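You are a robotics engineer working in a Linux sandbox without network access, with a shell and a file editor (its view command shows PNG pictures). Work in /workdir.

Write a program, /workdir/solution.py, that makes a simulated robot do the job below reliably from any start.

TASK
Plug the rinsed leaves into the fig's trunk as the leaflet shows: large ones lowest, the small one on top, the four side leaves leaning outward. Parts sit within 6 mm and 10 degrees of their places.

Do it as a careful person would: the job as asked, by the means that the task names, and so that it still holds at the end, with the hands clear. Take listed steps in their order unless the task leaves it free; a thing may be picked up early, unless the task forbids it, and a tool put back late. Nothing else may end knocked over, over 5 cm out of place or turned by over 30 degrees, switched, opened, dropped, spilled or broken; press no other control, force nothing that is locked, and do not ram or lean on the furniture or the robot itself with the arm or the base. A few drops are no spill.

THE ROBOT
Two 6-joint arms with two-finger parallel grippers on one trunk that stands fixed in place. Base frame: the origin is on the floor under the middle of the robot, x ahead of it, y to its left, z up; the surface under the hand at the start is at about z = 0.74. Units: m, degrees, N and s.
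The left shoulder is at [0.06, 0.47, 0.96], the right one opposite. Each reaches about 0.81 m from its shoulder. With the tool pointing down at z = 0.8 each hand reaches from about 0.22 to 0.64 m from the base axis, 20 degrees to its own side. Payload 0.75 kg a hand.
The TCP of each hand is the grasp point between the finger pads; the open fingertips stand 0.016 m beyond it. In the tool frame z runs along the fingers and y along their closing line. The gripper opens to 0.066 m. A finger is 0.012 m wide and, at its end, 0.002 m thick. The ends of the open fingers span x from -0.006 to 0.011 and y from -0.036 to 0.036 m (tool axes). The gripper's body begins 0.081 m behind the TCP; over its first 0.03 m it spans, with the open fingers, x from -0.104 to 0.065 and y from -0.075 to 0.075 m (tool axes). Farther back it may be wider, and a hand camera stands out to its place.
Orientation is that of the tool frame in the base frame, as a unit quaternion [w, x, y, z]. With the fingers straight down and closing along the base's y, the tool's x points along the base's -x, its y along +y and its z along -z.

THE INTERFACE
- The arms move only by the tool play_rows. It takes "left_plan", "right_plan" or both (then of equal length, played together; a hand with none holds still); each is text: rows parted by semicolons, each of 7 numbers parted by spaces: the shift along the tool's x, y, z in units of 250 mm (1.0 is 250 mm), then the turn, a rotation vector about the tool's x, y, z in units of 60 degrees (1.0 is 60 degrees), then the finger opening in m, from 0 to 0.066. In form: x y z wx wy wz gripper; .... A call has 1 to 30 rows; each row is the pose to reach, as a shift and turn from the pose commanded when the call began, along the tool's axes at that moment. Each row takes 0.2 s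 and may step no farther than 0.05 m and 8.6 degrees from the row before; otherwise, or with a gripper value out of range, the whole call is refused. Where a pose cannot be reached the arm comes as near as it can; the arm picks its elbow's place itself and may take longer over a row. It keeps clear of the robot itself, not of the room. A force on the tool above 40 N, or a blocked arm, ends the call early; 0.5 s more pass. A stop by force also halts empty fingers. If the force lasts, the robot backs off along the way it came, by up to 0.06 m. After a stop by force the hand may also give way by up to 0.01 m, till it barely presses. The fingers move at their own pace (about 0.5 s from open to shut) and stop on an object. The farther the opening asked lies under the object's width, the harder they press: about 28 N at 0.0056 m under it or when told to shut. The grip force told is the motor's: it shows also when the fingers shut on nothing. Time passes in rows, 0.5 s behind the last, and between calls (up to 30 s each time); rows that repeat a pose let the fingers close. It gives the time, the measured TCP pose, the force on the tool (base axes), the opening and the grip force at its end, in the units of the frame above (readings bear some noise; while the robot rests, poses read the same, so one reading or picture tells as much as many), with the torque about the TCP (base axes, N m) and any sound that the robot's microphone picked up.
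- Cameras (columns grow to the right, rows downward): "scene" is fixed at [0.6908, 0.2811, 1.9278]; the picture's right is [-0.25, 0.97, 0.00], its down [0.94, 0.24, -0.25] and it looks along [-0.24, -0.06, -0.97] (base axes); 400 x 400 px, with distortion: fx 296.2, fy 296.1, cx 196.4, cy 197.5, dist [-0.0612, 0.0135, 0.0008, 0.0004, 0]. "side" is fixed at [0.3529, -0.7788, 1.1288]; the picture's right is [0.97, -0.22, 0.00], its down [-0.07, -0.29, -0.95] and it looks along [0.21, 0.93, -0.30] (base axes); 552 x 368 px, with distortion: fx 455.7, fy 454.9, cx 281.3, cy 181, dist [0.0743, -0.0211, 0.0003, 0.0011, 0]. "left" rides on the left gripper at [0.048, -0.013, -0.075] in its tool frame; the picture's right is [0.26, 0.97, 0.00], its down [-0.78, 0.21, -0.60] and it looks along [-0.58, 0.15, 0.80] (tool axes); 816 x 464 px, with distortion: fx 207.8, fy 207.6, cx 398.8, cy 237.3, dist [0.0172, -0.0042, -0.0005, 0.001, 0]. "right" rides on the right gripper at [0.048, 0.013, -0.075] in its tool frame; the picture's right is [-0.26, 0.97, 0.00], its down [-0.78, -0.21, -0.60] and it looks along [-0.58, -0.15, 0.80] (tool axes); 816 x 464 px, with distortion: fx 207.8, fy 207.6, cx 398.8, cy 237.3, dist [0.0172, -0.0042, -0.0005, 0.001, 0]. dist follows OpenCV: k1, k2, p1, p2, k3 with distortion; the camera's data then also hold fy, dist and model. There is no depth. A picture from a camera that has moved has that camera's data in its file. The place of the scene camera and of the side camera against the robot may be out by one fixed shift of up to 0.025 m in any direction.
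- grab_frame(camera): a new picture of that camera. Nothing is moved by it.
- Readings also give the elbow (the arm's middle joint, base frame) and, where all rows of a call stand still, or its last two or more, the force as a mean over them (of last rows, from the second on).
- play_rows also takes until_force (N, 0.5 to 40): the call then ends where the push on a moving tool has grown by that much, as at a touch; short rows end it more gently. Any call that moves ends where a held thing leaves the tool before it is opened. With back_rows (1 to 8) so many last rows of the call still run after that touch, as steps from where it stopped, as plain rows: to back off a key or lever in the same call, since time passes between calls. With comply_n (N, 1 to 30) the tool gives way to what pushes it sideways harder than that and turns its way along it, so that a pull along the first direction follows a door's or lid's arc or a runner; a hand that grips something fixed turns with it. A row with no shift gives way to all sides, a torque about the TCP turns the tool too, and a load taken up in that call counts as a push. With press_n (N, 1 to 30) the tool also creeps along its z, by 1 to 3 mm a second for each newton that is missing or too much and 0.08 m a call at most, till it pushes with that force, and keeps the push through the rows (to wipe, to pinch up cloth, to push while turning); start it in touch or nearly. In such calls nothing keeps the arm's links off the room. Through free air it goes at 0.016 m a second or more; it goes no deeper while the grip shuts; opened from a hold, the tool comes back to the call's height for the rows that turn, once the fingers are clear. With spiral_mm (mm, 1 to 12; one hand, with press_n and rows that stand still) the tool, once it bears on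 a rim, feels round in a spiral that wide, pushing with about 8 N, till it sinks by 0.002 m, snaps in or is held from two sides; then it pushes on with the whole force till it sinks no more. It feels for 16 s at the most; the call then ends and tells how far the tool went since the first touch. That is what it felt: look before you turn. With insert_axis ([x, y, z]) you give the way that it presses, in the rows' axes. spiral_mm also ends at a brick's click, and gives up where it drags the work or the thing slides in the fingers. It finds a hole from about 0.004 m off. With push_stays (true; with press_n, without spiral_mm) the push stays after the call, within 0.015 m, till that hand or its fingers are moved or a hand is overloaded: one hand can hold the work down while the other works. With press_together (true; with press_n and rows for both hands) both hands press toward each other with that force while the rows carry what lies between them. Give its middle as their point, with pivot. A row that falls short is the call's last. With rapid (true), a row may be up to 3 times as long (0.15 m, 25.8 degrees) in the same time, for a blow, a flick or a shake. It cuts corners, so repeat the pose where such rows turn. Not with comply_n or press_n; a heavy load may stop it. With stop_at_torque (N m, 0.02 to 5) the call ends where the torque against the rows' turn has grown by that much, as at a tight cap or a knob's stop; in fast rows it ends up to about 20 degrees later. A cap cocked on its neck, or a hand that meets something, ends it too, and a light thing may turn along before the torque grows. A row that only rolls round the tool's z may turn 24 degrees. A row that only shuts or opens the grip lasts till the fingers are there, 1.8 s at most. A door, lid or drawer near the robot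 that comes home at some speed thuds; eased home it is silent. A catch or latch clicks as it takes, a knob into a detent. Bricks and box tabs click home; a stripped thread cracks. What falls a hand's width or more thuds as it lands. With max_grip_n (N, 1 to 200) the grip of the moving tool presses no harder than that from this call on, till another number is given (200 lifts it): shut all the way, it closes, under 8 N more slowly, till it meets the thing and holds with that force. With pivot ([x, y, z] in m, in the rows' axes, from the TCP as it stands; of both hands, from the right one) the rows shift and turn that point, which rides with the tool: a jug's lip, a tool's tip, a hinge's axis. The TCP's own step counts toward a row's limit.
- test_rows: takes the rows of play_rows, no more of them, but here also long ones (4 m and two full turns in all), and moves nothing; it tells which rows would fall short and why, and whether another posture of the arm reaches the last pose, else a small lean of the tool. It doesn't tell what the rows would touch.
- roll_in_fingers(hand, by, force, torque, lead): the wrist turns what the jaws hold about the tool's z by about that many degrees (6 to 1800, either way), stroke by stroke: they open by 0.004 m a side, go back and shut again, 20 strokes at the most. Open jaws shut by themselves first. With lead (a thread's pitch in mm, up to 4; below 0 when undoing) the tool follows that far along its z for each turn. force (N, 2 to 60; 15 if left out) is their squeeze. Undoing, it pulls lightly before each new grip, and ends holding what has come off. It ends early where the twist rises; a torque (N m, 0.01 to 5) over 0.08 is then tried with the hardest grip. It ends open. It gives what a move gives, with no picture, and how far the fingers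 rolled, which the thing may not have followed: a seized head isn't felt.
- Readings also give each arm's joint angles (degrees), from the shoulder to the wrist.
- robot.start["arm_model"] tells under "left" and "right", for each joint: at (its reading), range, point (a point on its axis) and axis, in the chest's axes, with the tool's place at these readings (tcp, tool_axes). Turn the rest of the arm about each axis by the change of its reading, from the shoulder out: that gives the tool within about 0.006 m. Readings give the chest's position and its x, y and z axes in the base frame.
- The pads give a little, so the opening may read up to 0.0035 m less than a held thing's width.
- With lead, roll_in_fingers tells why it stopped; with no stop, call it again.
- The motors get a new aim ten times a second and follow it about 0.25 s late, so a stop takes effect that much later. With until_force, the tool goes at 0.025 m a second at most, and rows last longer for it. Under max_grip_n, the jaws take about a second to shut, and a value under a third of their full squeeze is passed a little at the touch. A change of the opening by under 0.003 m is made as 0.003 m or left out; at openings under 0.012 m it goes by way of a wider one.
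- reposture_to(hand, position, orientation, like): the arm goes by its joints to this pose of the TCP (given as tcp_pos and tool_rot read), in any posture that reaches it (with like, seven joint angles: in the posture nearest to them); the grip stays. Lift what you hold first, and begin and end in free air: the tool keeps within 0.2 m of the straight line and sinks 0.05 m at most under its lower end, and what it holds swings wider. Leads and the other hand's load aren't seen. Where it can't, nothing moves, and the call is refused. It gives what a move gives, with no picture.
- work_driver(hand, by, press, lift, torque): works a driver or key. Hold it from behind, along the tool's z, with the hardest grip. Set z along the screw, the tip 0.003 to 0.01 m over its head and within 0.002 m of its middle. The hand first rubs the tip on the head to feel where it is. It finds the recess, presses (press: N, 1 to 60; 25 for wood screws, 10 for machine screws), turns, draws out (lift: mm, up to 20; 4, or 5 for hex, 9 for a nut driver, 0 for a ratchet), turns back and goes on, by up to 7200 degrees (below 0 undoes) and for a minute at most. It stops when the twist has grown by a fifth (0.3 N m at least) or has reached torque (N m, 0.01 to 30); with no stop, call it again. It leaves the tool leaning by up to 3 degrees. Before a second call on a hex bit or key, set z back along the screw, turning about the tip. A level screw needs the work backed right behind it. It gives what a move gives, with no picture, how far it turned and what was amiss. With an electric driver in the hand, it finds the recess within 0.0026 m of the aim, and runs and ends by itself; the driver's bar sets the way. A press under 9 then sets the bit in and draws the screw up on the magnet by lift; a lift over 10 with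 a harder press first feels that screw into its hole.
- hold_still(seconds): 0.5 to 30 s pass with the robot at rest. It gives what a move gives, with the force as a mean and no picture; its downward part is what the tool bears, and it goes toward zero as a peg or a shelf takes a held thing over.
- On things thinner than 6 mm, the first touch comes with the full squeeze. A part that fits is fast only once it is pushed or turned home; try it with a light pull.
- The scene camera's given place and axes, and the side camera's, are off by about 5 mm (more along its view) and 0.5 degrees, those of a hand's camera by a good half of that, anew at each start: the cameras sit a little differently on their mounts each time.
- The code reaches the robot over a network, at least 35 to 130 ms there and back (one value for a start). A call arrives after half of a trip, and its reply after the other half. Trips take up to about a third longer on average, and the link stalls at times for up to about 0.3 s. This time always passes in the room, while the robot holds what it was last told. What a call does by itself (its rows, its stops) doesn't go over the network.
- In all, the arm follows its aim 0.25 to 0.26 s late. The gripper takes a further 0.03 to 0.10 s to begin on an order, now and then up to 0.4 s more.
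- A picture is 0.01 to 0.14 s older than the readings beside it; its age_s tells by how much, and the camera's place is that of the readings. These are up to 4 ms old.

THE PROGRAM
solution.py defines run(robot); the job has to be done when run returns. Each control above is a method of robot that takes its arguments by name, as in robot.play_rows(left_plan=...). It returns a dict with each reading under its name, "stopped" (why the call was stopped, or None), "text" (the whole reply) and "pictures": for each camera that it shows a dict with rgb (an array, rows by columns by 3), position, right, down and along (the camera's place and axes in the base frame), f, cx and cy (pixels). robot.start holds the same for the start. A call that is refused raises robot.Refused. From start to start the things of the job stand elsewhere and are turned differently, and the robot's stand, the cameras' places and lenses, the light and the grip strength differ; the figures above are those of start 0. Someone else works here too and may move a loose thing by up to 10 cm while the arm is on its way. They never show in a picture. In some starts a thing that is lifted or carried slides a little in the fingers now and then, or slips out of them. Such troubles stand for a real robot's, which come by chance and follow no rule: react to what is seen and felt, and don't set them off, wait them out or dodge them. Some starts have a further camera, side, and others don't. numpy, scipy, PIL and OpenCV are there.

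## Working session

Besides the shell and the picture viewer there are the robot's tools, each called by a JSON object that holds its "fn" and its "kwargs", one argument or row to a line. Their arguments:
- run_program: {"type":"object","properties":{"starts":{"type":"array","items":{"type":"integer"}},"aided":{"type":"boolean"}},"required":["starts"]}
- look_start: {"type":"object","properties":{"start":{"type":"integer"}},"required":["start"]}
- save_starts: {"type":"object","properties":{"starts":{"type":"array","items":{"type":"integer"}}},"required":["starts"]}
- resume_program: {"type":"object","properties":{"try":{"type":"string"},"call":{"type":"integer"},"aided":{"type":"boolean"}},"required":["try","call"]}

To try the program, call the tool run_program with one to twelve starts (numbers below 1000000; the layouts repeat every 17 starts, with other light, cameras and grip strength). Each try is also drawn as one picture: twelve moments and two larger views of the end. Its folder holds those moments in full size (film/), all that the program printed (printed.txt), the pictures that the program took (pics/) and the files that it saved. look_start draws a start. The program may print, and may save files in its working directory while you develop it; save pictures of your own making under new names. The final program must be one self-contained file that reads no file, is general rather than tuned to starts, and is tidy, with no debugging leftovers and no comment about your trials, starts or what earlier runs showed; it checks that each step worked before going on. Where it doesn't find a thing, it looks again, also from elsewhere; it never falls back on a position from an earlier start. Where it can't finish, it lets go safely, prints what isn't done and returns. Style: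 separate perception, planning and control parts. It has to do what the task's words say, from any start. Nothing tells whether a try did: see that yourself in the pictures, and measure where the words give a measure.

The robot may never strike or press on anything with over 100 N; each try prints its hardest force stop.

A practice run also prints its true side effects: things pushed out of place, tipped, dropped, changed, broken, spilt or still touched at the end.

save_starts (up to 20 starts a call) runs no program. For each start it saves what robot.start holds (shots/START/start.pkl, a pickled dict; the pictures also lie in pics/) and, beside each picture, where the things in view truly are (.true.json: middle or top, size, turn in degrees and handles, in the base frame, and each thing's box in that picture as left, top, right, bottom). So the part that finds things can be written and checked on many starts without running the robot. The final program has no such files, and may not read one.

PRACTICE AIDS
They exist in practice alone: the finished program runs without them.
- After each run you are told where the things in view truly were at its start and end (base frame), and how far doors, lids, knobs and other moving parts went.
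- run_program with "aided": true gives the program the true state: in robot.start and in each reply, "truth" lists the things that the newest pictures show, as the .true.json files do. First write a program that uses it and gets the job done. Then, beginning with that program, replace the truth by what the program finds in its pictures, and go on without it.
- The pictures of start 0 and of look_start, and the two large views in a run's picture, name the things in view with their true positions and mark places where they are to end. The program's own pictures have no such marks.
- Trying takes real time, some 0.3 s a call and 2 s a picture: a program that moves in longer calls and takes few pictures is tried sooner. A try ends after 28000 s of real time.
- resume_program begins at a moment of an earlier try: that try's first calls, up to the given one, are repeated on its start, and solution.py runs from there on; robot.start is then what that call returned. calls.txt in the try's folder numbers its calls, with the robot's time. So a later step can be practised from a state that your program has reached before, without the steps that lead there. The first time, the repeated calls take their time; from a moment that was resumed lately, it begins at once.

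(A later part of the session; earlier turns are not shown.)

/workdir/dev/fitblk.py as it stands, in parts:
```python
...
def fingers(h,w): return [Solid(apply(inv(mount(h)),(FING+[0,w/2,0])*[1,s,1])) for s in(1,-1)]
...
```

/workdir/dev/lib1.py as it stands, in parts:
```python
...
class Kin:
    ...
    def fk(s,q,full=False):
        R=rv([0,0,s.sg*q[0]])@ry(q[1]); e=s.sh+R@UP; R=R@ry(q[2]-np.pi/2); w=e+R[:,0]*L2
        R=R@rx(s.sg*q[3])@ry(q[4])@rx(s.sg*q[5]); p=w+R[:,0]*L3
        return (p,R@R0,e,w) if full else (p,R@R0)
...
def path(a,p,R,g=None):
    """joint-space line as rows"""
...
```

```bash
cd /workdir; cat > src/a_geom.py <<'EOF'
"""Plugs five artificial leaves into the sockets of a potted fig trunk.

The hand cameras track models of the pot, the drying blocks, the leaves and the fingers. The pot is
slid to where both arms reach all its sockets. Each leaf is drawn out of its block, re-gripped with
the help of the other hand where the plant leaves no room for the first grip, and plugged in. At the
end the pot is pushed back to its place.
"""
import itertools

import cv2
import numpy as np
from scipy.spatial import ConvexHull
from scipy.spatial.transform import Rotation

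MM = 1e-3
DEG = np.pi / 180
AHEAD, LEFT, UP = np.eye(3)
TABLE = 0.74
RANDOM = np.random.default_rng(0)


class Trouble(Exception):
    """A step did not work out; the message tells what was seen or felt."""


# ==================================================================== geometry

def unit(v):
    v = np.asarray(v, float)
    return v / np.maximum(np.linalg.norm(v, axis=-1, keepdims=True), 1e-12)


def length(v):
    return np.linalg.norm(v, axis=-1)


def wrap(angle):
    return (angle + np.pi) % (2 * np.pi) - np.pi


def rot(vector):
    return cv2.Rodrigues(np.asarray(vector, float))[0]


def pose(position=(0, 0, 0), matrix=np.eye(3)):
    """A rigid transform as a 4 x 4 matrix."""
    T = np.eye(4)
    T[:3, :3], T[:3, 3] = matrix, position
    return T


def upright(position, yaw):
    return pose(position, rot(UP * yaw))


def inv(T):
    return pose(-T[:3, :3].T @ T[:3, 3], T[:3, :3].T)


def apply(T, points):
    return np.asarray(points) @ T[:3, :3].T + T[:3, 3]


def nudge(step):
    """The transform of a step of six numbers: a shift and a rotation vector."""
    return pose(step[:3], rot(step[3:]))


def step_of(T):
    return np.r_[T[:3, 3], Rotation.from_matrix(T[:3, :3]).as_rotvec()]


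def gap(A, B):
    """The distance and the angle between two poses."""
    cosine = (np.sum(A[:3, :3] * B[:3, :3]) - 1) / 2
    return length(A[:3, 3] - B[:3, 3]), np.arccos(np.clip(cosine, -1, 1))


def between(A, B, share):
    return A @ nudge(step_of(inv(A) @ B) * share)


def adjoint(T):
    """Maps a small step in the frame T to the same step in the outer frame."""
    R = T[:3, :3]
    return np.block([[R, np.cross(T[:3, 3], R.T).T], [np.zeros((3, 3)), R]])


def heading(T):
    return np.arctan2(T[1, 0], T[0, 0])


def bearing(v):
    return np.arctan2(v[1], v[0])


def pointing(azimuth, pitch, roll=0.0):
    """The axes of a tool that points along the azimuth, pitched down; unrolled, its camera hangs below."""
    return rot(UP * azimuth) @ rot(LEFT * (np.pi / 2 + pitch)) @ rot(UP * roll)


def corners(centre, half):
    return np.array(list(itertools.product((-1, 1), repeat=3))) * half + centre


def ring(radius, height, count=16, centre=(0, 0)):
    a = np.arange(count) * 2 * np.pi / count
    return np.c_[centre[0] + radius * np.cos(a), centre[1] + radius * np.sin(a), np.full(count, height)]


class Chain:
    """The kinematics of one arm: waist, shoulder, elbow, forearm roll, wrist bend, wrist roll."""

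    UPPER, FOREARM, HAND = np.array([0.0596, 0, 0.3]), 0.3, 0.1997
    LOW = np.array([-100, -60, 2, -175, -105, -175]) * DEG
    HIGH = np.array([100, 70, 165, 175, 0, 175]) * DEG

    def __init__(self, name):
        self.sign = -1 if name == "left" else 1
        self.shoulder = np.array([0.06, -0.47 * self.sign, 0.96])

    def links(self, q):
        """The tool's pose, with the direction of each joint's axis and a point on it."""
        waist = rot(UP * self.sign * q[0])
        elbow = self.shoulder + waist @ rot(LEFT * q[1]) @ self.UPPER
        fore = waist @ rot(LEFT * (q[1] + q[2] - np.pi / 2)) @ rot(AHEAD * self.sign * q[3])
        wrist = elbow + fore[:, 0] * self.FOREARM
        hand = fore @ rot(LEFT * q[4]) @ rot(AHEAD * self.sign * q[5])
        axes = [UP * self.sign, waist[:, 1], waist[:, 1], fore[:, 0] * self.sign, fore[:, 1], hand[:, 0] * self.sign]
        points = [self.shoulder, self.shoulder, elbow, wrist, wrist, wrist]
        return pose(wrist + hand[:, 0] * self.HAND, hand[:, ::-1] * [-1, 1, 1]), np.array(axes), np.array(points)

    def tool(self, q):
        return self.links(q)[0]

    def jacobian(self, q):
        """The step of the tool, in its own axes, for a turn of each joint."""
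        T, axes, points = self.links(q)
        return np.vstack([(np.cross(axes, T[:3, 3] - points) @ T[:3, :3]).T, (axes @ T[:3, :3]).T])

    def joints(self, T):
        """The posture, wrist bent back, that puts the tool at T; None if it is too far away."""
        wrist = T[:3, 3] - T[:3, 2] * self.HAND - self.shoulder
        upper, kink = length(self.UPPER), np.arctan2(self.UPPER[0], self.UPPER[2])
        cosine = (wrist @ wrist - upper ** 2 - self.FOREARM ** 2) / (2 * upper * self.FOREARM)
        if abs(cosine) >= 1:
            return None
        bend = np.arccos(cosine)
        lift = np.arctan2(np.hypot(*wrist[:2]), wrist[2]) - np.arctan2(self.FOREARM * np.sin(bend),
                                                                      upper + self.FOREARM * cosine)
        fore = rot(UP * bearing(wrist)) @ rot(LEFT * (lift + bend - np.pi / 2))
        M = fore.T @ (T[:3, 2::-1] * [1, 1, -1])
        return np.array([self.sign * bearing(wrist), lift - kink, bend + kink, self.sign * np.arctan2(-M[1, 0], M[2, 0]),
                         -np.arccos(np.clip(M[0, 0], -1, 1)), self.sign * np.arctan2(-M[0, 1], -M[0, 2])])

    def leeway(self, q):
        """How far a posture stays from the joints' stops, a stretched elbow and a straight wrist."""
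        if q is None:
            return -np.pi
        return min(np.min(q - self.LOW), np.min(self.HIGH - q), -q[4] - 12 * DEG, (q[2] - 24 * DEG) / 2)


EOF
cat > src/e_arm.py <<'EOF'
# ==================================================================== control: arms

class Arm:
    """Drives one arm along joint paths, aiming past each joint's goal by as much as its friction holds it back."""

    FRICTION = np.array([0.15, 0.8, 0.45, 0.15, 0.1, 0.1]) * DEG

    def __init__(self, robot, name):
        self.robot, self.name, self.chain = robot, name, Chain(name)
        self.read(robot.start)
        self.asked = self.opening
        self.restart()

    def read(self, reply):
        """Takes the joints from a reply, sharpened by the finer reading of the tool's pose."""
        w, x, y, z = reply[self.name + "_tool_rot"]
        T = pose(reply[self.name + "_tcp_pos"], Rotation.from_quat([x, y, z, w]).as_matrix())
        q = np.delete(reply[self.name + "_joint angles"], 2) * DEG
        weight = 1 / np.repeat([0.1 * MM, 0.06 * DEG], 3)
        J, rest = self.chain.jacobian(q) * weight[:, None], step_of(inv(self.chain.tool(q)) @ T) * weight
        self.q = q + np.linalg.solve(J.T @ J + np.eye(6) / (0.04 * DEG) ** 2, J.T @ rest)
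        self.opening = reply[self.name + "_width"]

    def restart(self, aim=None):
        """Starts afresh from the present posture, as the robot does after a stop."""
        self.aim = self.q.copy() if aim is None else aim
        self.lead = np.array([-self.FRICTION, self.FRICTION])

    def play(self, aims, opening=None, **options):
        """Plays one row for each aim of the joints. Returns False if the robot cut the call short."""
        self.asked = self.asked if opening is None else opening
        for first in range(0, len(aims), 30):
            start = inv(self.chain.tool(self.aim))
            steps = [step_of(start @ self.chain.tool(q)) / np.repeat([0.25, 60 * DEG], 3) for q in aims[first:first + 30]]
            rows = ";".join(" ".join(f"{v:.6f}" for v in (*step, self.asked)) for step in steps)
            reply = self.robot.play_rows(**{self.name + "_plan": rows}, **options)
            self.read(reply)
            self.aim = aims[first:first + 30][-1]
            if reply["stopped"] or "short" in reply["text"]:
                self.restart()
                return False
        return True

    def follow(self, path, pace=30 * MM, opening=None, free=True):
        """Moves through the postures of a path. A move through free air refines the friction estimates."""
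        start, last, aims = self.q, self.q, []
        lead, way = self.aim - self.q, np.zeros(6)
        for q in path:
            moving = np.abs(q - last) > 0.02 * DEG
            way = np.where(moving, np.sign(q - last), way)
            lead = np.where(moving, np.where(way > 0, self.lead[1], self.lead[0]), lead)
            goal = np.where(moving, q, last)
            sweep = np.abs(goal - last)
            reach = length(self.chain.jacobian((goal + last) / 2)[:3] @ (goal - last))
            count = int(max(reach / pace, sweep.sum() / (pace / MM * 0.25 * DEG + 2 * DEG))) + 1
            aims += [last + (goal - last) * k / count + lead for k in range(1, count + 1)]
            last = goal
        if not self.play(aims + aims[-1:] * 2, opening):
            return False
        if free:
            lag = np.clip(last - self.q, -DEG, DEG) * (way != 0)
            far = np.abs(last - start) > 3 * DEG
            self.lead += lag * np.array([(way < 0) | far, (way > 0) | far])
        return True

    def grip(self, opening, **options):
        return self.play([self.aim] * 3, opening, **options)


EOF
cat > dev/t_arm.py <<'EOF'
np.set_printoptions(precision=2,suppress=True,linewidth=220)
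def run(robot):
    for name,sg in (('right',1),('left',-1)):
        a=Arm(robot,name); c=a.chain
        T=pose([.36,-.25*sg,1.05],pointing(70*DEG*sg,15*DEG)); q=c.joints(T); x,y,z,w=Rotation.from_matrix(T[:3,:3]).as_quat()
        r=robot.reposture_to(hand=name,position=list(map(float,T[:3,3])),orientation=[w,x,y,z],like=list(map(float,np.insert(q/DEG,2,0))))
        a.read(r); a.restart(q)
        def go(T,tag,pace=.03):
            q=c.joints(T); q0=a.q; ok=a.follow([q],pace); E=c.tool(a.q)
            print(tag,ok,'err',(E[:3,3]-T[:3,3])*1e3,round(gap(E,T)[1]/DEG,2),'dq',(q-q0)/DEG,'eq',(a.q-q)/DEG,'off',(a.aim-a.q)/DEG)
        for T in (pose([.47,-.03*sg,1.0],pointing(10*DEG*sg,5*DEG)),pose([.5,-.02*sg,1.02],pointing(100*DEG*sg,0))):
            go(T,'far'); go(T,'trim'); go(T,'trim')
            for d in ([0,0,-10],[2,0,0],[0,2,0],[-1,0,0],[0,-1,0],[0,0,-5],[1,1,0],[0,0,-20],[0,0,20],[0,0,-3],[-1.5,1,0]):
                T=pose(np.array(d)*MM)@T; go(T,str(d).ljust(14),.005)
            q0=a.q; a.grip(.03); print('creep',(a.q-q0)/DEG,(c.tool(a.q)-c.tool(q0))[:3,3]*1e3)
        go(pose([.3,-.3*sg,1.05],pointing(70*DEG*sg,15*DEG)),'far')
EOF
cat src/a_geom.py src/e_arm.py dev/t_arm.py > solution.py; python3 - <<'EOF'
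exec(open('/workdir/src/a_geom.py').read()); exec(open('/workdir/dev/lib1.py').read())
for h in('left','right'):
    q=np.array([.5,.3,1.5,.8,-.7,.4]); T=Chain(h).tool(q); p,R=Kin(h).fk(q); print(abs(T[:3,3]-p).max(),abs(T[:3,:3]-R).max(),Chain(h).joints(T))
print(abs(pointing(.3,.4,.5)-tool(.3/DEG,.4/DEG,.5/DEG)).max())
EOF
```

```text
0.21801156176845593 0.33845293718650127 [ 0.1363  0.298   1.5     0.6932 -0.6229  0.5306]
0.21801156176845593 0.33845293718650127 [ 0.1363  0.298   1.5     0.6932 -0.6229  0.5306]
0.2978232540611273
```

{"fn": "run_program", "kwargs": {
  "starts": [2],
  "aided": true
}}

```text
start 2: the program ran to its end; ended at 131 s after 68 calls; force stops 0; side effects: none; picture: runs/016_start2/film.png
truly, at the start (base frame, m): potted fig trunk middle [0.595, -0.037, 0.829], turned -77.0 degrees; medium fig leaf middle [0.443, 0.304, 0.8], turned 9.0 degrees; small fig leaf middle [0.437, 0.197, 0.801], turned 9.0 degrees; large fig leaf middle [0.498, 0.1, 0.795], turned 9.0 degrees; large fig leaf middle [0.482, -0.195, 0.795], turned 19.0 degrees; medium fig leaf middle [0.496, -0.301, 0.8], turned 19.0 degrees; drying block middle [0.423, 0.195, 0.751], turned -81.0 degrees; drying block middle [0.444, -0.264, 0.751], turned -71.0 degrees
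truly, at the end (base frame, m): potted fig trunk middle [0.595, -0.037, 0.829], turned -77.0 degrees; medium fig leaf middle [0.443, 0.304, 0.8], turned 9.0 degrees; small fig leaf middle [0.437, 0.197, 0.801], turned 9.0 degrees; large fig leaf middle [0.498, 0.1, 0.795], turned 9.0 degrees; large fig leaf middle [0.482, -0.195, 0.795], turned 19.0 degrees; medium fig leaf middle [0.496, -0.301, 0.8], turned 19.0 degrees; drying block middle [0.444, -0.264, 0.751], turned -71.0 degrees; drying block middle [0.423, 0.195, 0.751], turned -81.0 degrees
0.17] off [-0.02 -0.42 -0.73  0.13 -0.18  0.36]
trim True err [-0.27  0.24 -1.08] 0.32 dq [ 0.1  -0.29  0.47  0.34  0.05 -0.17] eq [-0.02  0.01  0.03 -0.27 -0.02 -0.14] off [ 0.23 -2.24 -0.17  0.47  0.3  -0.14]
trim True err [0.43 0.24 3.37] 0.24 dq [ 0.02 -0.01 -0.03  0.27  0.02  0.14] eq [-0.02 -0.34  0.02  0.05  0.18  0.18] off [ 0.23 -1.89 -0.75  0.42  0.1   0.17]
[0, 0, -10]    True err [ 0.12 -0.14 -0.42] 0.31 dq [ 0.02  1.18  0.41  0.33 -0.33 -1.5 ] eq [-0.01  0.13 -0.2  -0.11 -0.07 -0.19] off [ 0.24 -0.55  0.04  0.53 -0.11  0.05]
[2, 0, 0]      True err [ 0.04 -0.15 -1.2 ] 0.08 dq [-0.09  0.25 -0.54 -0.04  0.02  0.57] eq [ 0.02  0.08  0.06  0.02  0.06 -0.18] off [-0.04 -0.63 -0.81  0.11  0.24  0.36]
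[0, 2, 0]      True err [ 1.18  0.61 -1.88] 0.51 dq [-0.2  -0.28  0.33 -0.04 -0.26  0.  ] eq [-0.1   0.11 -0.05 -0.27  0.19  0.38] off [ 0.06 -2.35  0.09  0.38 -0.3  -0.03]
[-1, 0, 0]     True err [0.82 0.27 1.22] 0.28 dq [ 0.15 -0.3   0.42  0.34 -0.17 -0.57] eq [-0.07 -0.01 -0.37 -0.32  0.02  0.66] off [ 0.31 -2.34  0.46  0.85 -0.32 -0.6 ]
[0, -1, 0]     True err [-0.51 -1.33 -1.73] 0.39 dq [ 0.16  0.11  0.17  0.33  0.08 -0.57] eq [ 0.13  0.26 -0.22 -0.11  0.03  0.34] off [ 0.17 -0.89  0.68  0.96  0.2  -0.94]
[0, 0, -5]     True err [-0.78 -1.11  2.91] 0.44 dq [-0.13  0.18  0.41  0.29 -0.11 -0.98] eq [ 0.12 -0.14 -0.29 -0.11 -0.03  0.04] off [-0.07 -0.75  0.97  1.07 -0.29 -0.98]
[1, 1, 0]      True err [-0.36  0.63  0.69] 1.17 dq [-0.27  0.23  0.12  0.03 -0.09  0.06] eq [-0.03 -0.19  0.46  0.44 -0.06  0.72] off [-0.04 -0.56  0.51  0.63 -0.23 -0.37]
[0, 0, -20]    True err [-1.96 -0.14 -3.39] 0.27 dq [ 0.03  2.04  0.08  0.25 -0.24 -3.2 ] eq [ 0.1   0.1   0.63  0.37 -0.16 -0.61] off [ 0.07 -0.66 -0.12  0.26 -0.06 -0.38]
[0, 0, 20]     True err [-0.25  1.26  1.9 ] 0.24 dq [-0.1  -1.95 -1.18 -1.06  0.47  3.08] eq [-0.09 -0.37  0.47  0.24 -0.06 -0.18] off [ 0.05 -1.97 -1.28  0.14  0.26  0.42]
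[0, 0, -3]     True err [0.77 0.35 4.52] 1.12 dq [ 0.09  0.63 -0.37 -0.14  0.02 -0.2 ] eq [-0.07 -0.3  -0.37 -0.25  0.03 -0.41] off [ 0.14 -0.36 -0.91  0.39  0.21  0.22]
[-1.5, 1, 0]   True err [ 0.68  0.32 -0.5 ] 0.25 dq [ 0.05 -0.08  1.11  0.35 -0.1   0.04] eq [-0.06  0.06 -0.1  -0.14  0.06  0.29] off [ 0.2  -2.03 -0.02  0.4  -0.13  0.13]
creep [ 0.   -0.02 -0.01 -0.02 -0.01 -0.01] [-0.09 -0.01  0.19]
far True err [ 0.46 -2.26  3.63] 1.08 dq [-31.43 -74.56  82.12 -12.25   5.03  -3.59] eq [ 0.8  -0.59 -0.21  0.48  0.82 -0.21] off [-0.75 -1.44  0.19 -0.09 -0.55  0.43]
```

```bash
cd /workdir; head -33 runs/016_start2/printed.txt
```

```text
far True err [ -2.82  -0.73 -15.38] 1.61 dq [  52.53   44.64  -45.14  158.6     1.   -112.24] eq [ 0.21  0.92  0.94 -0.01  0.03  0.37] off [-0.06 -0.12 -1.39  0.16  0.07 -0.47]
trim True err [ 1.05  0.3  -1.96] 0.41 dq [-0.21 -0.92 -0.94  0.01 -0.03 -0.37] eq [-0.04  0.34 -0.41  0.49  0.02 -0.44] off [-0.32 -2.06 -0.98 -0.34 -0.12 -0.02]
trim True err [ 1.07 -0.28  1.7 ] 0.36 dq [ 0.04 -0.34  0.41 -0.49 -0.02  0.44] eq [-0.05 -0.   -0.41  0.49 -0.08 -0.45] off [-0.01 -2.06 -0.09 -0.63 -0.04  0.19]
[0, 0, -10]    True err [ 0.67  0.93 -1.86] 0.34 dq [ 0.05  1.07  0.74 -1.37 -0.38  2.05] eq [-0.06  0.27 -0.2  -0.03  0.22 -0.21] off [ 0.05 -0.39  0.11 -0.6  -0.26  0.4 ]
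[2, 0, 0]      True err [ 1.46 -0.54  3.25] 0.51 dq [-0.16 -0.12 -0.07 -0.06 -0.01  0.14] eq [-0.17 -0.18 -0.13 -0.26 -0.02  0.25] off [-0.15 -1.88 -0.86 -0.34 -0.23  0.15]
[0, 2, 0]      True err [ 1.89 -2.36  0.12] 0.47 dq [ 0.29  0.45 -0.39  0.5   0.01 -0.56] eq [-0.29 -0.18  0.13  0.2   0.21  0.16] off [ 0.34 -0.21 -0.98 -0.04 -0.45 -0.18]
[-1, 0, 0]     True err [-0.86  1.8  -0.21] 0.35 dq [ 0.4   0.11  0.01 -0.16 -0.31 -0.12] eq [ 0.17  0.15 -0.26  0.15  0.01 -0.48] off [ 0.17 -0.36 -0.73 -0.49 -0.27  0.3 ]
[0, -1, 0]     True err [ 1.54 -1.34 -3.18] 0.47 dq [-0.23 -0.29  0.52 -0.26 -0.    0.64] eq [-0.25  0.24  0.19 -0.33  0.11  0.05] off [ 0.1  -2.12 -0.08 -0.15 -0.37  0.1 ]
[0, 0, -5]     True err [ 0.59 -0.63  3.12] 0.54 dq [ 0.25  0.31 -0.05 -0.09 -0.34  0.73] eq [-0.11 -0.31  0.07 -0.2   0.03  0.38] off [ 0.27 -0.05 -1.05  0.05 -0.29 -0.28]
[1, 1, 0]      True err [-0.66  1.02 -1.49] 0.59 dq [ 0.05  0.52 -0.46  0.27  0.07 -0.57] eq [ 0.04 -0.02  0.02  0.22  0.46  0.17] off [ 0.23 -0.03 -1.07 -0.26 -0.39  0.13]
[0, 0, -20]    True err [-0.68 -1.09 -5.55] 0.92 dq [-0.04  2.29  0.39 -1.84 -1.4   2.82] eq [ 0.06  0.33  0.18  0.47  0.   -0.49] off [ 0.04 -0.36 -0.26 -0.43 -0.3   0.2 ]
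[0, 0, 20]     True err [ 0.01 -0.37  2.46] 0.61 dq [-0.06 -2.6  -0.59  1.15  0.94 -2.5 ] eq [ 0.05 -0.1  -0.11  0.01 -0.37  0.28] off [-0.01 -2.02 -0.97 -0.27 -0.02 -0.15]
[0, 0, -3]     True err [-0.2   0.69 -0.32] 0.41 dq [-0.05  0.43  0.18 -0.27  0.23  0.18] eq [ 0.07  0.2  -0.13 -0.15 -0.22  0.49] off [-0.08 -0.56 -0.13 -0.28  0.2  -0.29]
[-1.5, 1, 0]   True err [-2.19  2.25 -1.34] 0.29 dq [ 0.15 -0.17  0.08  0.33  0.06 -0.6 ] eq [ 0.3   0.14 -0.06  0.08  0.02  0.1 ] off [-0.07 -2.17 -0.07 -0.35  0.18 -0.25]
creep [ 0.01 -0.03 -0.01 -0.1   0.21  0.  ] [-0.23  0.83  0.15]
far True err [-0.78 -0.26  1.7 ] 0.95 dq [ -34.5    11.7   -26.89 -153.53  -16.4   118.34] eq [-0.01 -0.21 -0.08 -0.36 -0.11 -0.53] off [-0.07 -0.35 -0.89  0.08 -0.19  0.24]
trim True err [-0.1  -0.29 -0.99] 0.45 dq [0.01 0.21 0.08 0.36 0.11 0.53] eq [-0.02 -0.08  0.04 -0.45  0.12  0.28] off [-0.05 -0.27 -0.03  0.45  0.17 -0.04]
trim True err [-0.13 -0.1  -2.01] 0.45 dq [ 0.02  0.08 -0.04  0.45 -0.12 -0.28] eq [-0.01  0.11  0.03 -0.22 -0.    0.31] off [-0.05 -0.39 -0.92  0.67 -0.18 -0.02]
[0, 0, -10]    True err [-0.47 -0.89 -0.58] 0.32 dq [ 0.01  0.73  0.4   0.6  -0.14 -1.63] eq [-0.09  0.06 -0.01 -0.14 -0.34  0.16] off [ 0.03 -0.45 -0.03  0.81  0.16 -0.18]
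[2, 0, 0]      True err [-1.29 -0.24  0.89] 0.29 dq [-0.01  0.32 -0.73 -0.01  0.29  0.22] eq [ 0.03 -0.22  0.44  0.32 -0.16 -0.27] off [ 0.01 -0.23 -1.36  0.49  0.33  0.23]
[0, 2, 0]      True err [ 1.2  -1.6   1.11] 0.36 dq [ 0.15  0.42 -0.84 -0.31  0.36  0.45] eq [-0.17 -0.3   0.25 -0.08  0.19 -0.05] off [ 0.13  0.07 -1.62  0.16  0.14  0.28]
[-1, 0, 0]     True err [ 1.88 -1.92 -4.19] 0.69 dq [ 0.22  0.1   0.12  0.15 -0.17 -0.14] eq [-0.22  0.17  0.54  0.33  0.18 -0.29] off [ 0.34 -0.1  -0.57  0.48 -0.02  0.11]
[0, -1, 0]     True err [ 0.51 -1.01  2.11] 0.18 dq [ 0.12 -0.27 -0.34 -0.34 -0.28  0.2 ] eq [-0.11 -0.22  0.07  0.05 -0.04  0.02] off [ 0.45 -1.74 -1.69  0.11  0.02  0.26]
[0, 0, -5]     True err [-1.25  1.44 -0.3 ] 0.42 dq [ 0.11  0.66  0.12  0.14 -0.04 -0.66] eq [ 0.17  0.11 -0.12  0.03 -0.07  0.35] off [ 0.28 -0.21 -0.45  0.45  0.08 -0.24]
[1, 1, 0]      True err [0.64 0.74 2.87] 0.69 dq [-0.13  0.18 -0.45 -0.09  0.14 -0.06] eq [ 0.03  0.01 -0.5   0.02  0.01 -0.22] off [-0.1  -0.22 -1.19  0.09  0.13 -0.02]
[0, 0, -20]    True err [ 0.96  0.36 -1.83] 0.38 dq [-0.03  1.83  1.04  0.69 -0.32 -2.25] eq [ 0.01  0.26 -0.08  0.22  0.15 -0.53] off [-0.11 -0.48 -0.37  0.23 -0.07  0.52]
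[0, 0, 20]     True err [ 0.33  0.36 -2.91] 0.2 dq [-0.01 -2.1  -0.46 -0.93  0.15  3.01] eq [ 0.01  0.35 -0.17 -0.07 -0.   -0.31] off [-0.11 -2.09 -1.02  0.16  0.13  0.57]
[0, 0, -3]     True err [-0.43 -0.03 -1.12] 0.7 dq [-0.01 -0.09  0.27  0.18 -0.04 -0.07] eq [ 0.01  0.05  0.02 -0.18 -0.05  0.66] off [-0.11 -2.14 -0.38  0.41 -0.02  0.17]
[-1.5, 1, 0]   True err [-0.83  0.46 -1.01] 0.43 dq [ 0.16 -0.23  0.34  0.3   0.18 -0.86] eq [ 0.06  0.16 -0.02  0.11 -0.2   0.19] off [ 0.22 -2.3  -0.37  0.3   0.33 -0.02]
creep [ 0.   -0.03 -0.02 -0.03 -0.01 -0.05] [-0.07  0.02  0.32]
far True err [ 0.47 -0.29  6.63] 1.9 dq [-32.11 -75.27  83.23 -12.55   4.7   -3.97] eq [-0.01 -1.09 -0.4   0.14  0.21 -0.42] off [-0.1  -1.21  0.03  0.02  0.12  0.4 ]
far True err [ -0.71  -0.66 -16.07] 1.7 dq [  52.54   44.88  -45.09  158.81    0.65 -112.56] eq [ 0.07  1.32  0.24  0.26  0.25 -0.03] off [ 0.08 -0.52 -0.69 -0.11 -0.15 -0.07]
trim True err [2.62 2.22 0.19] 0.04 dq [-0.07 -1.32 -0.24 -0.26 -0.25  0.03] eq [-0.42 -0.15  0.21 -0.34  0.34  0.18] off [ 0.2  -1.65 -0.9  -0.07 -0.44 -0.04]
```

```bash
cd /workdir; ls; ls src dev runs; cat src/a_geom.py
```

```text
dev
pics
runs
sheet.py
shots
solution.py
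src
start0
tmp
dev:
blk7.pkl
body.py
cam.py
clear0.py
clear1.py
fing.py
fing2.pkl
fit0.py
fitblk.py
fitfing.py
fitfing2.py
fitleaf.py
fitleaf2.py
kin.py
leaf_lm.pkl
leaf_lms.pkl
lib0.py
lib1.py
mont.py
t_arm.py
vis0.py

runs:
002_start1
003_start2
004_start2
005_start2
006_start2
007_start2
008_start2
009_start2
010_start2
011_start2
012_start2
013_start2
014_start2
015_start2
016_start2

src:
a_geom.py
e_arm.py
"""Plugs five artificial leaves into the sockets of a potted fig trunk.

The hand cameras track models of the pot, the drying blocks, the leaves and the fingers. The pot is
slid to where both arms reach all its sockets. Each leaf is drawn out of its block, re-gripped with
the help of the other hand where the plant leaves no room for the first grip, and plugged in. At the
end the pot is pushed back to its place.
"""
import itertools

import cv2
import numpy as np
from scipy.spatial import ConvexHull
from scipy.spatial.transform import Rotation

MM = 1e-3
DEG = np.pi / 180
AHEAD, LEFT, UP = np.eye(3)
TABLE = 0.74
RANDOM = np.random.default_rng(0)


class Trouble(Exception):
    """A step did not work out; the message tells what was seen or felt."""


# ==================================================================== geometry

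def unit(v):
    v = np.asarray(v, float)
    return v / np.maximum(np.linalg.norm(v, axis=-1, keepdims=True), 1e-12)


def length(v):
    return np.linalg.norm(v, axis=-1)


def wrap(angle):
    return (angle + np.pi) % (2 * np.pi) - np.pi


def rot(vector):
    return cv2.Rodrigues(np.asarray(vector, float))[0]


def pose(position=(0, 0, 0), matrix=np.eye(3)):
    """A rigid transform as a 4 x 4 matrix."""
    T = np.eye(4)
    T[:3, :3], T[:3, 3] = matrix, position
    return T


def upright(position, yaw):
    return pose(position, rot(UP * yaw))


def inv(T):
    return pose(-T[:3, :3].T @ T[:3, 3], T[:3, :3].T)


def apply(T, points):
    return np.asarray(points) @ T[:3, :3].T + T[:3, 3]


def nudge(step):
    """The transform of a step of six numbers: a shift and a rotation vector."""
    return pose(step[:3], rot(step[3:]))


def step_of(T):
    return np.r_[T[:3, 3], Rotation.from_matrix(T[:3, :3]).as_rotvec()]


def gap(A, B):
    """The distance and the angle between two poses."""
    cosine = (np.sum(A[:3, :3] * B[:3, :3]) - 1) / 2
    return length(A[:3, 3] - B[:3, 3]), np.arccos(np.clip(cosine, -1, 1))


def between(A, B, share):
    return A @ nudge(step_of(inv(A) @ B) * share)


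def adjoint(T):
    """Maps a small step in the frame T to the same step in the outer frame."""
    R = T[:3, :3]
    return np.block([[R, np.cross(T[:3, 3], R.T).T], [np.zeros((3, 3)), R]])


def heading(T):
    return np.arctan2(T[1, 0], T[0, 0])


def bearing(v):
    return np.arctan2(v[1], v[0])


def pointing(azimuth, pitch, roll=0.0):
    """The axes of a tool that points along the azimuth, pitched down; unrolled, its camera hangs below."""
    return rot(UP * azimuth) @ rot(LEFT * (np.pi / 2 + pitch)) @ rot(UP * roll)


def corners(centre, half):
    return np.array(list(itertools.product((-1, 1), repeat=3))) * half + centre


def ring(radius, height, count=16, centre=(0, 0)):
    a = np.arange(count) * 2 * np.pi / count
    return np.c_[centre[0] + radius * np.cos(a), centre[1] + radius * np.sin(a), np.full(count, height)]


class Chain:
    """The kinematics of one arm: waist, shoulder, elbow, forearm roll, wrist bend, wrist roll."""

    UPPER, FOREARM, HAND = np.array([0.0596, 0, 0.3]), 0.3, 0.1997
    LOW = np.array([-100, -60, 2, -175, -105, -175]) * DEG
    HIGH = np.array([100, 70, 165, 175, 0, 175]) * DEG

    def __init__(self, name):
        self.sign = -1 if name == "left" else 1
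        self.shoulder = np.array([0.06, -0.47 * self.sign, 0.96])

    def links(self, q):
        """The tool's pose, with the direction of each joint's axis and a point on it."""
        waist = rot(UP * self.sign * q[0])
        elbow = self.shoulder + waist @ rot(LEFT * q[1]) @ self.UPPER
        fore = waist @ rot(LEFT * (q[1] + q[2] - np.pi / 2)) @ rot(AHEAD * self.sign * q[3])
        wrist = elbow + fore[:, 0] * self.FOREARM
        hand = fore @ rot(LEFT * q[4]) @ rot(AHEAD * self.sign * q[5])
        axes = [UP * self.sign, waist[:, 1], waist[:, 1], fore[:, 0] * self.sign, fore[:, 1], hand[:, 0] * self.sign]
        points = [self.shoulder, self.shoulder, elbow, wrist, wrist, wrist]
        return pose(wrist + hand[:, 0] * self.HAND, hand[:, ::-1] * [-1, 1, 1]), np.array(axes), np.array(points)

    def tool(self, q):
        return self.links(q)[0]

    def jacobian(self, q):
        """The step of the tool, in its own axes, for a turn of each joint."""
        T, axes, points = self.links(q)
        return np.vstack([(np.cross(axes, T[:3, 3] - points) @ T[:3, :3]).T, (axes @ T[:3, :3]).T])

    def joints(self, T):
        """The posture, wrist bent back, that puts the tool at T; None if it is too far away."""
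        wrist = T[:3, 3] - T[:3, 2] * self.HAND - self.shoulder
        upper, kink = length(self.UPPER), np.arctan2(self.UPPER[0], self.UPPER[2])
        cosine = (wrist @ wrist - upper ** 2 - self.FOREARM ** 2) / (2 * upper * self.FOREARM)
        if abs(cosine) >= 1:
            return None
        bend = np.arccos(cosine)
        lift = np.arctan2(np.hypot(*wrist[:2]), wrist[2]) - np.arctan2(self.FOREARM * np.sin(bend),
                                                                      upper + self.FOREARM * cosine)
        fore = rot(UP * bearing(wrist)) @ rot(LEFT * (lift + bend - np.pi / 2))
        M = fore.T @ (T[:3, 2::-1] * [1, 1, -1])
        return np.array([self.sign * bearing(wrist), lift - kink, bend + kink, self.sign * np.arctan2(-M[1, 0], M[2, 0]),
                         -np.arccos(np.clip(M[0, 0], -1, 1)), self.sign * np.arctan2(-M[0, 1], -M[0, 2])])

    def leeway(self, q):
        """How far a posture stays from the joints' stops, a stretched elbow and a straight wrist."""
        if q is None:
            return -np.pi
        return min(np.min(q - self.LOW), np.min(self.HIGH - q), -q[4] - 12 * DEG, (q[2] - 24 * DEG) / 2)
```

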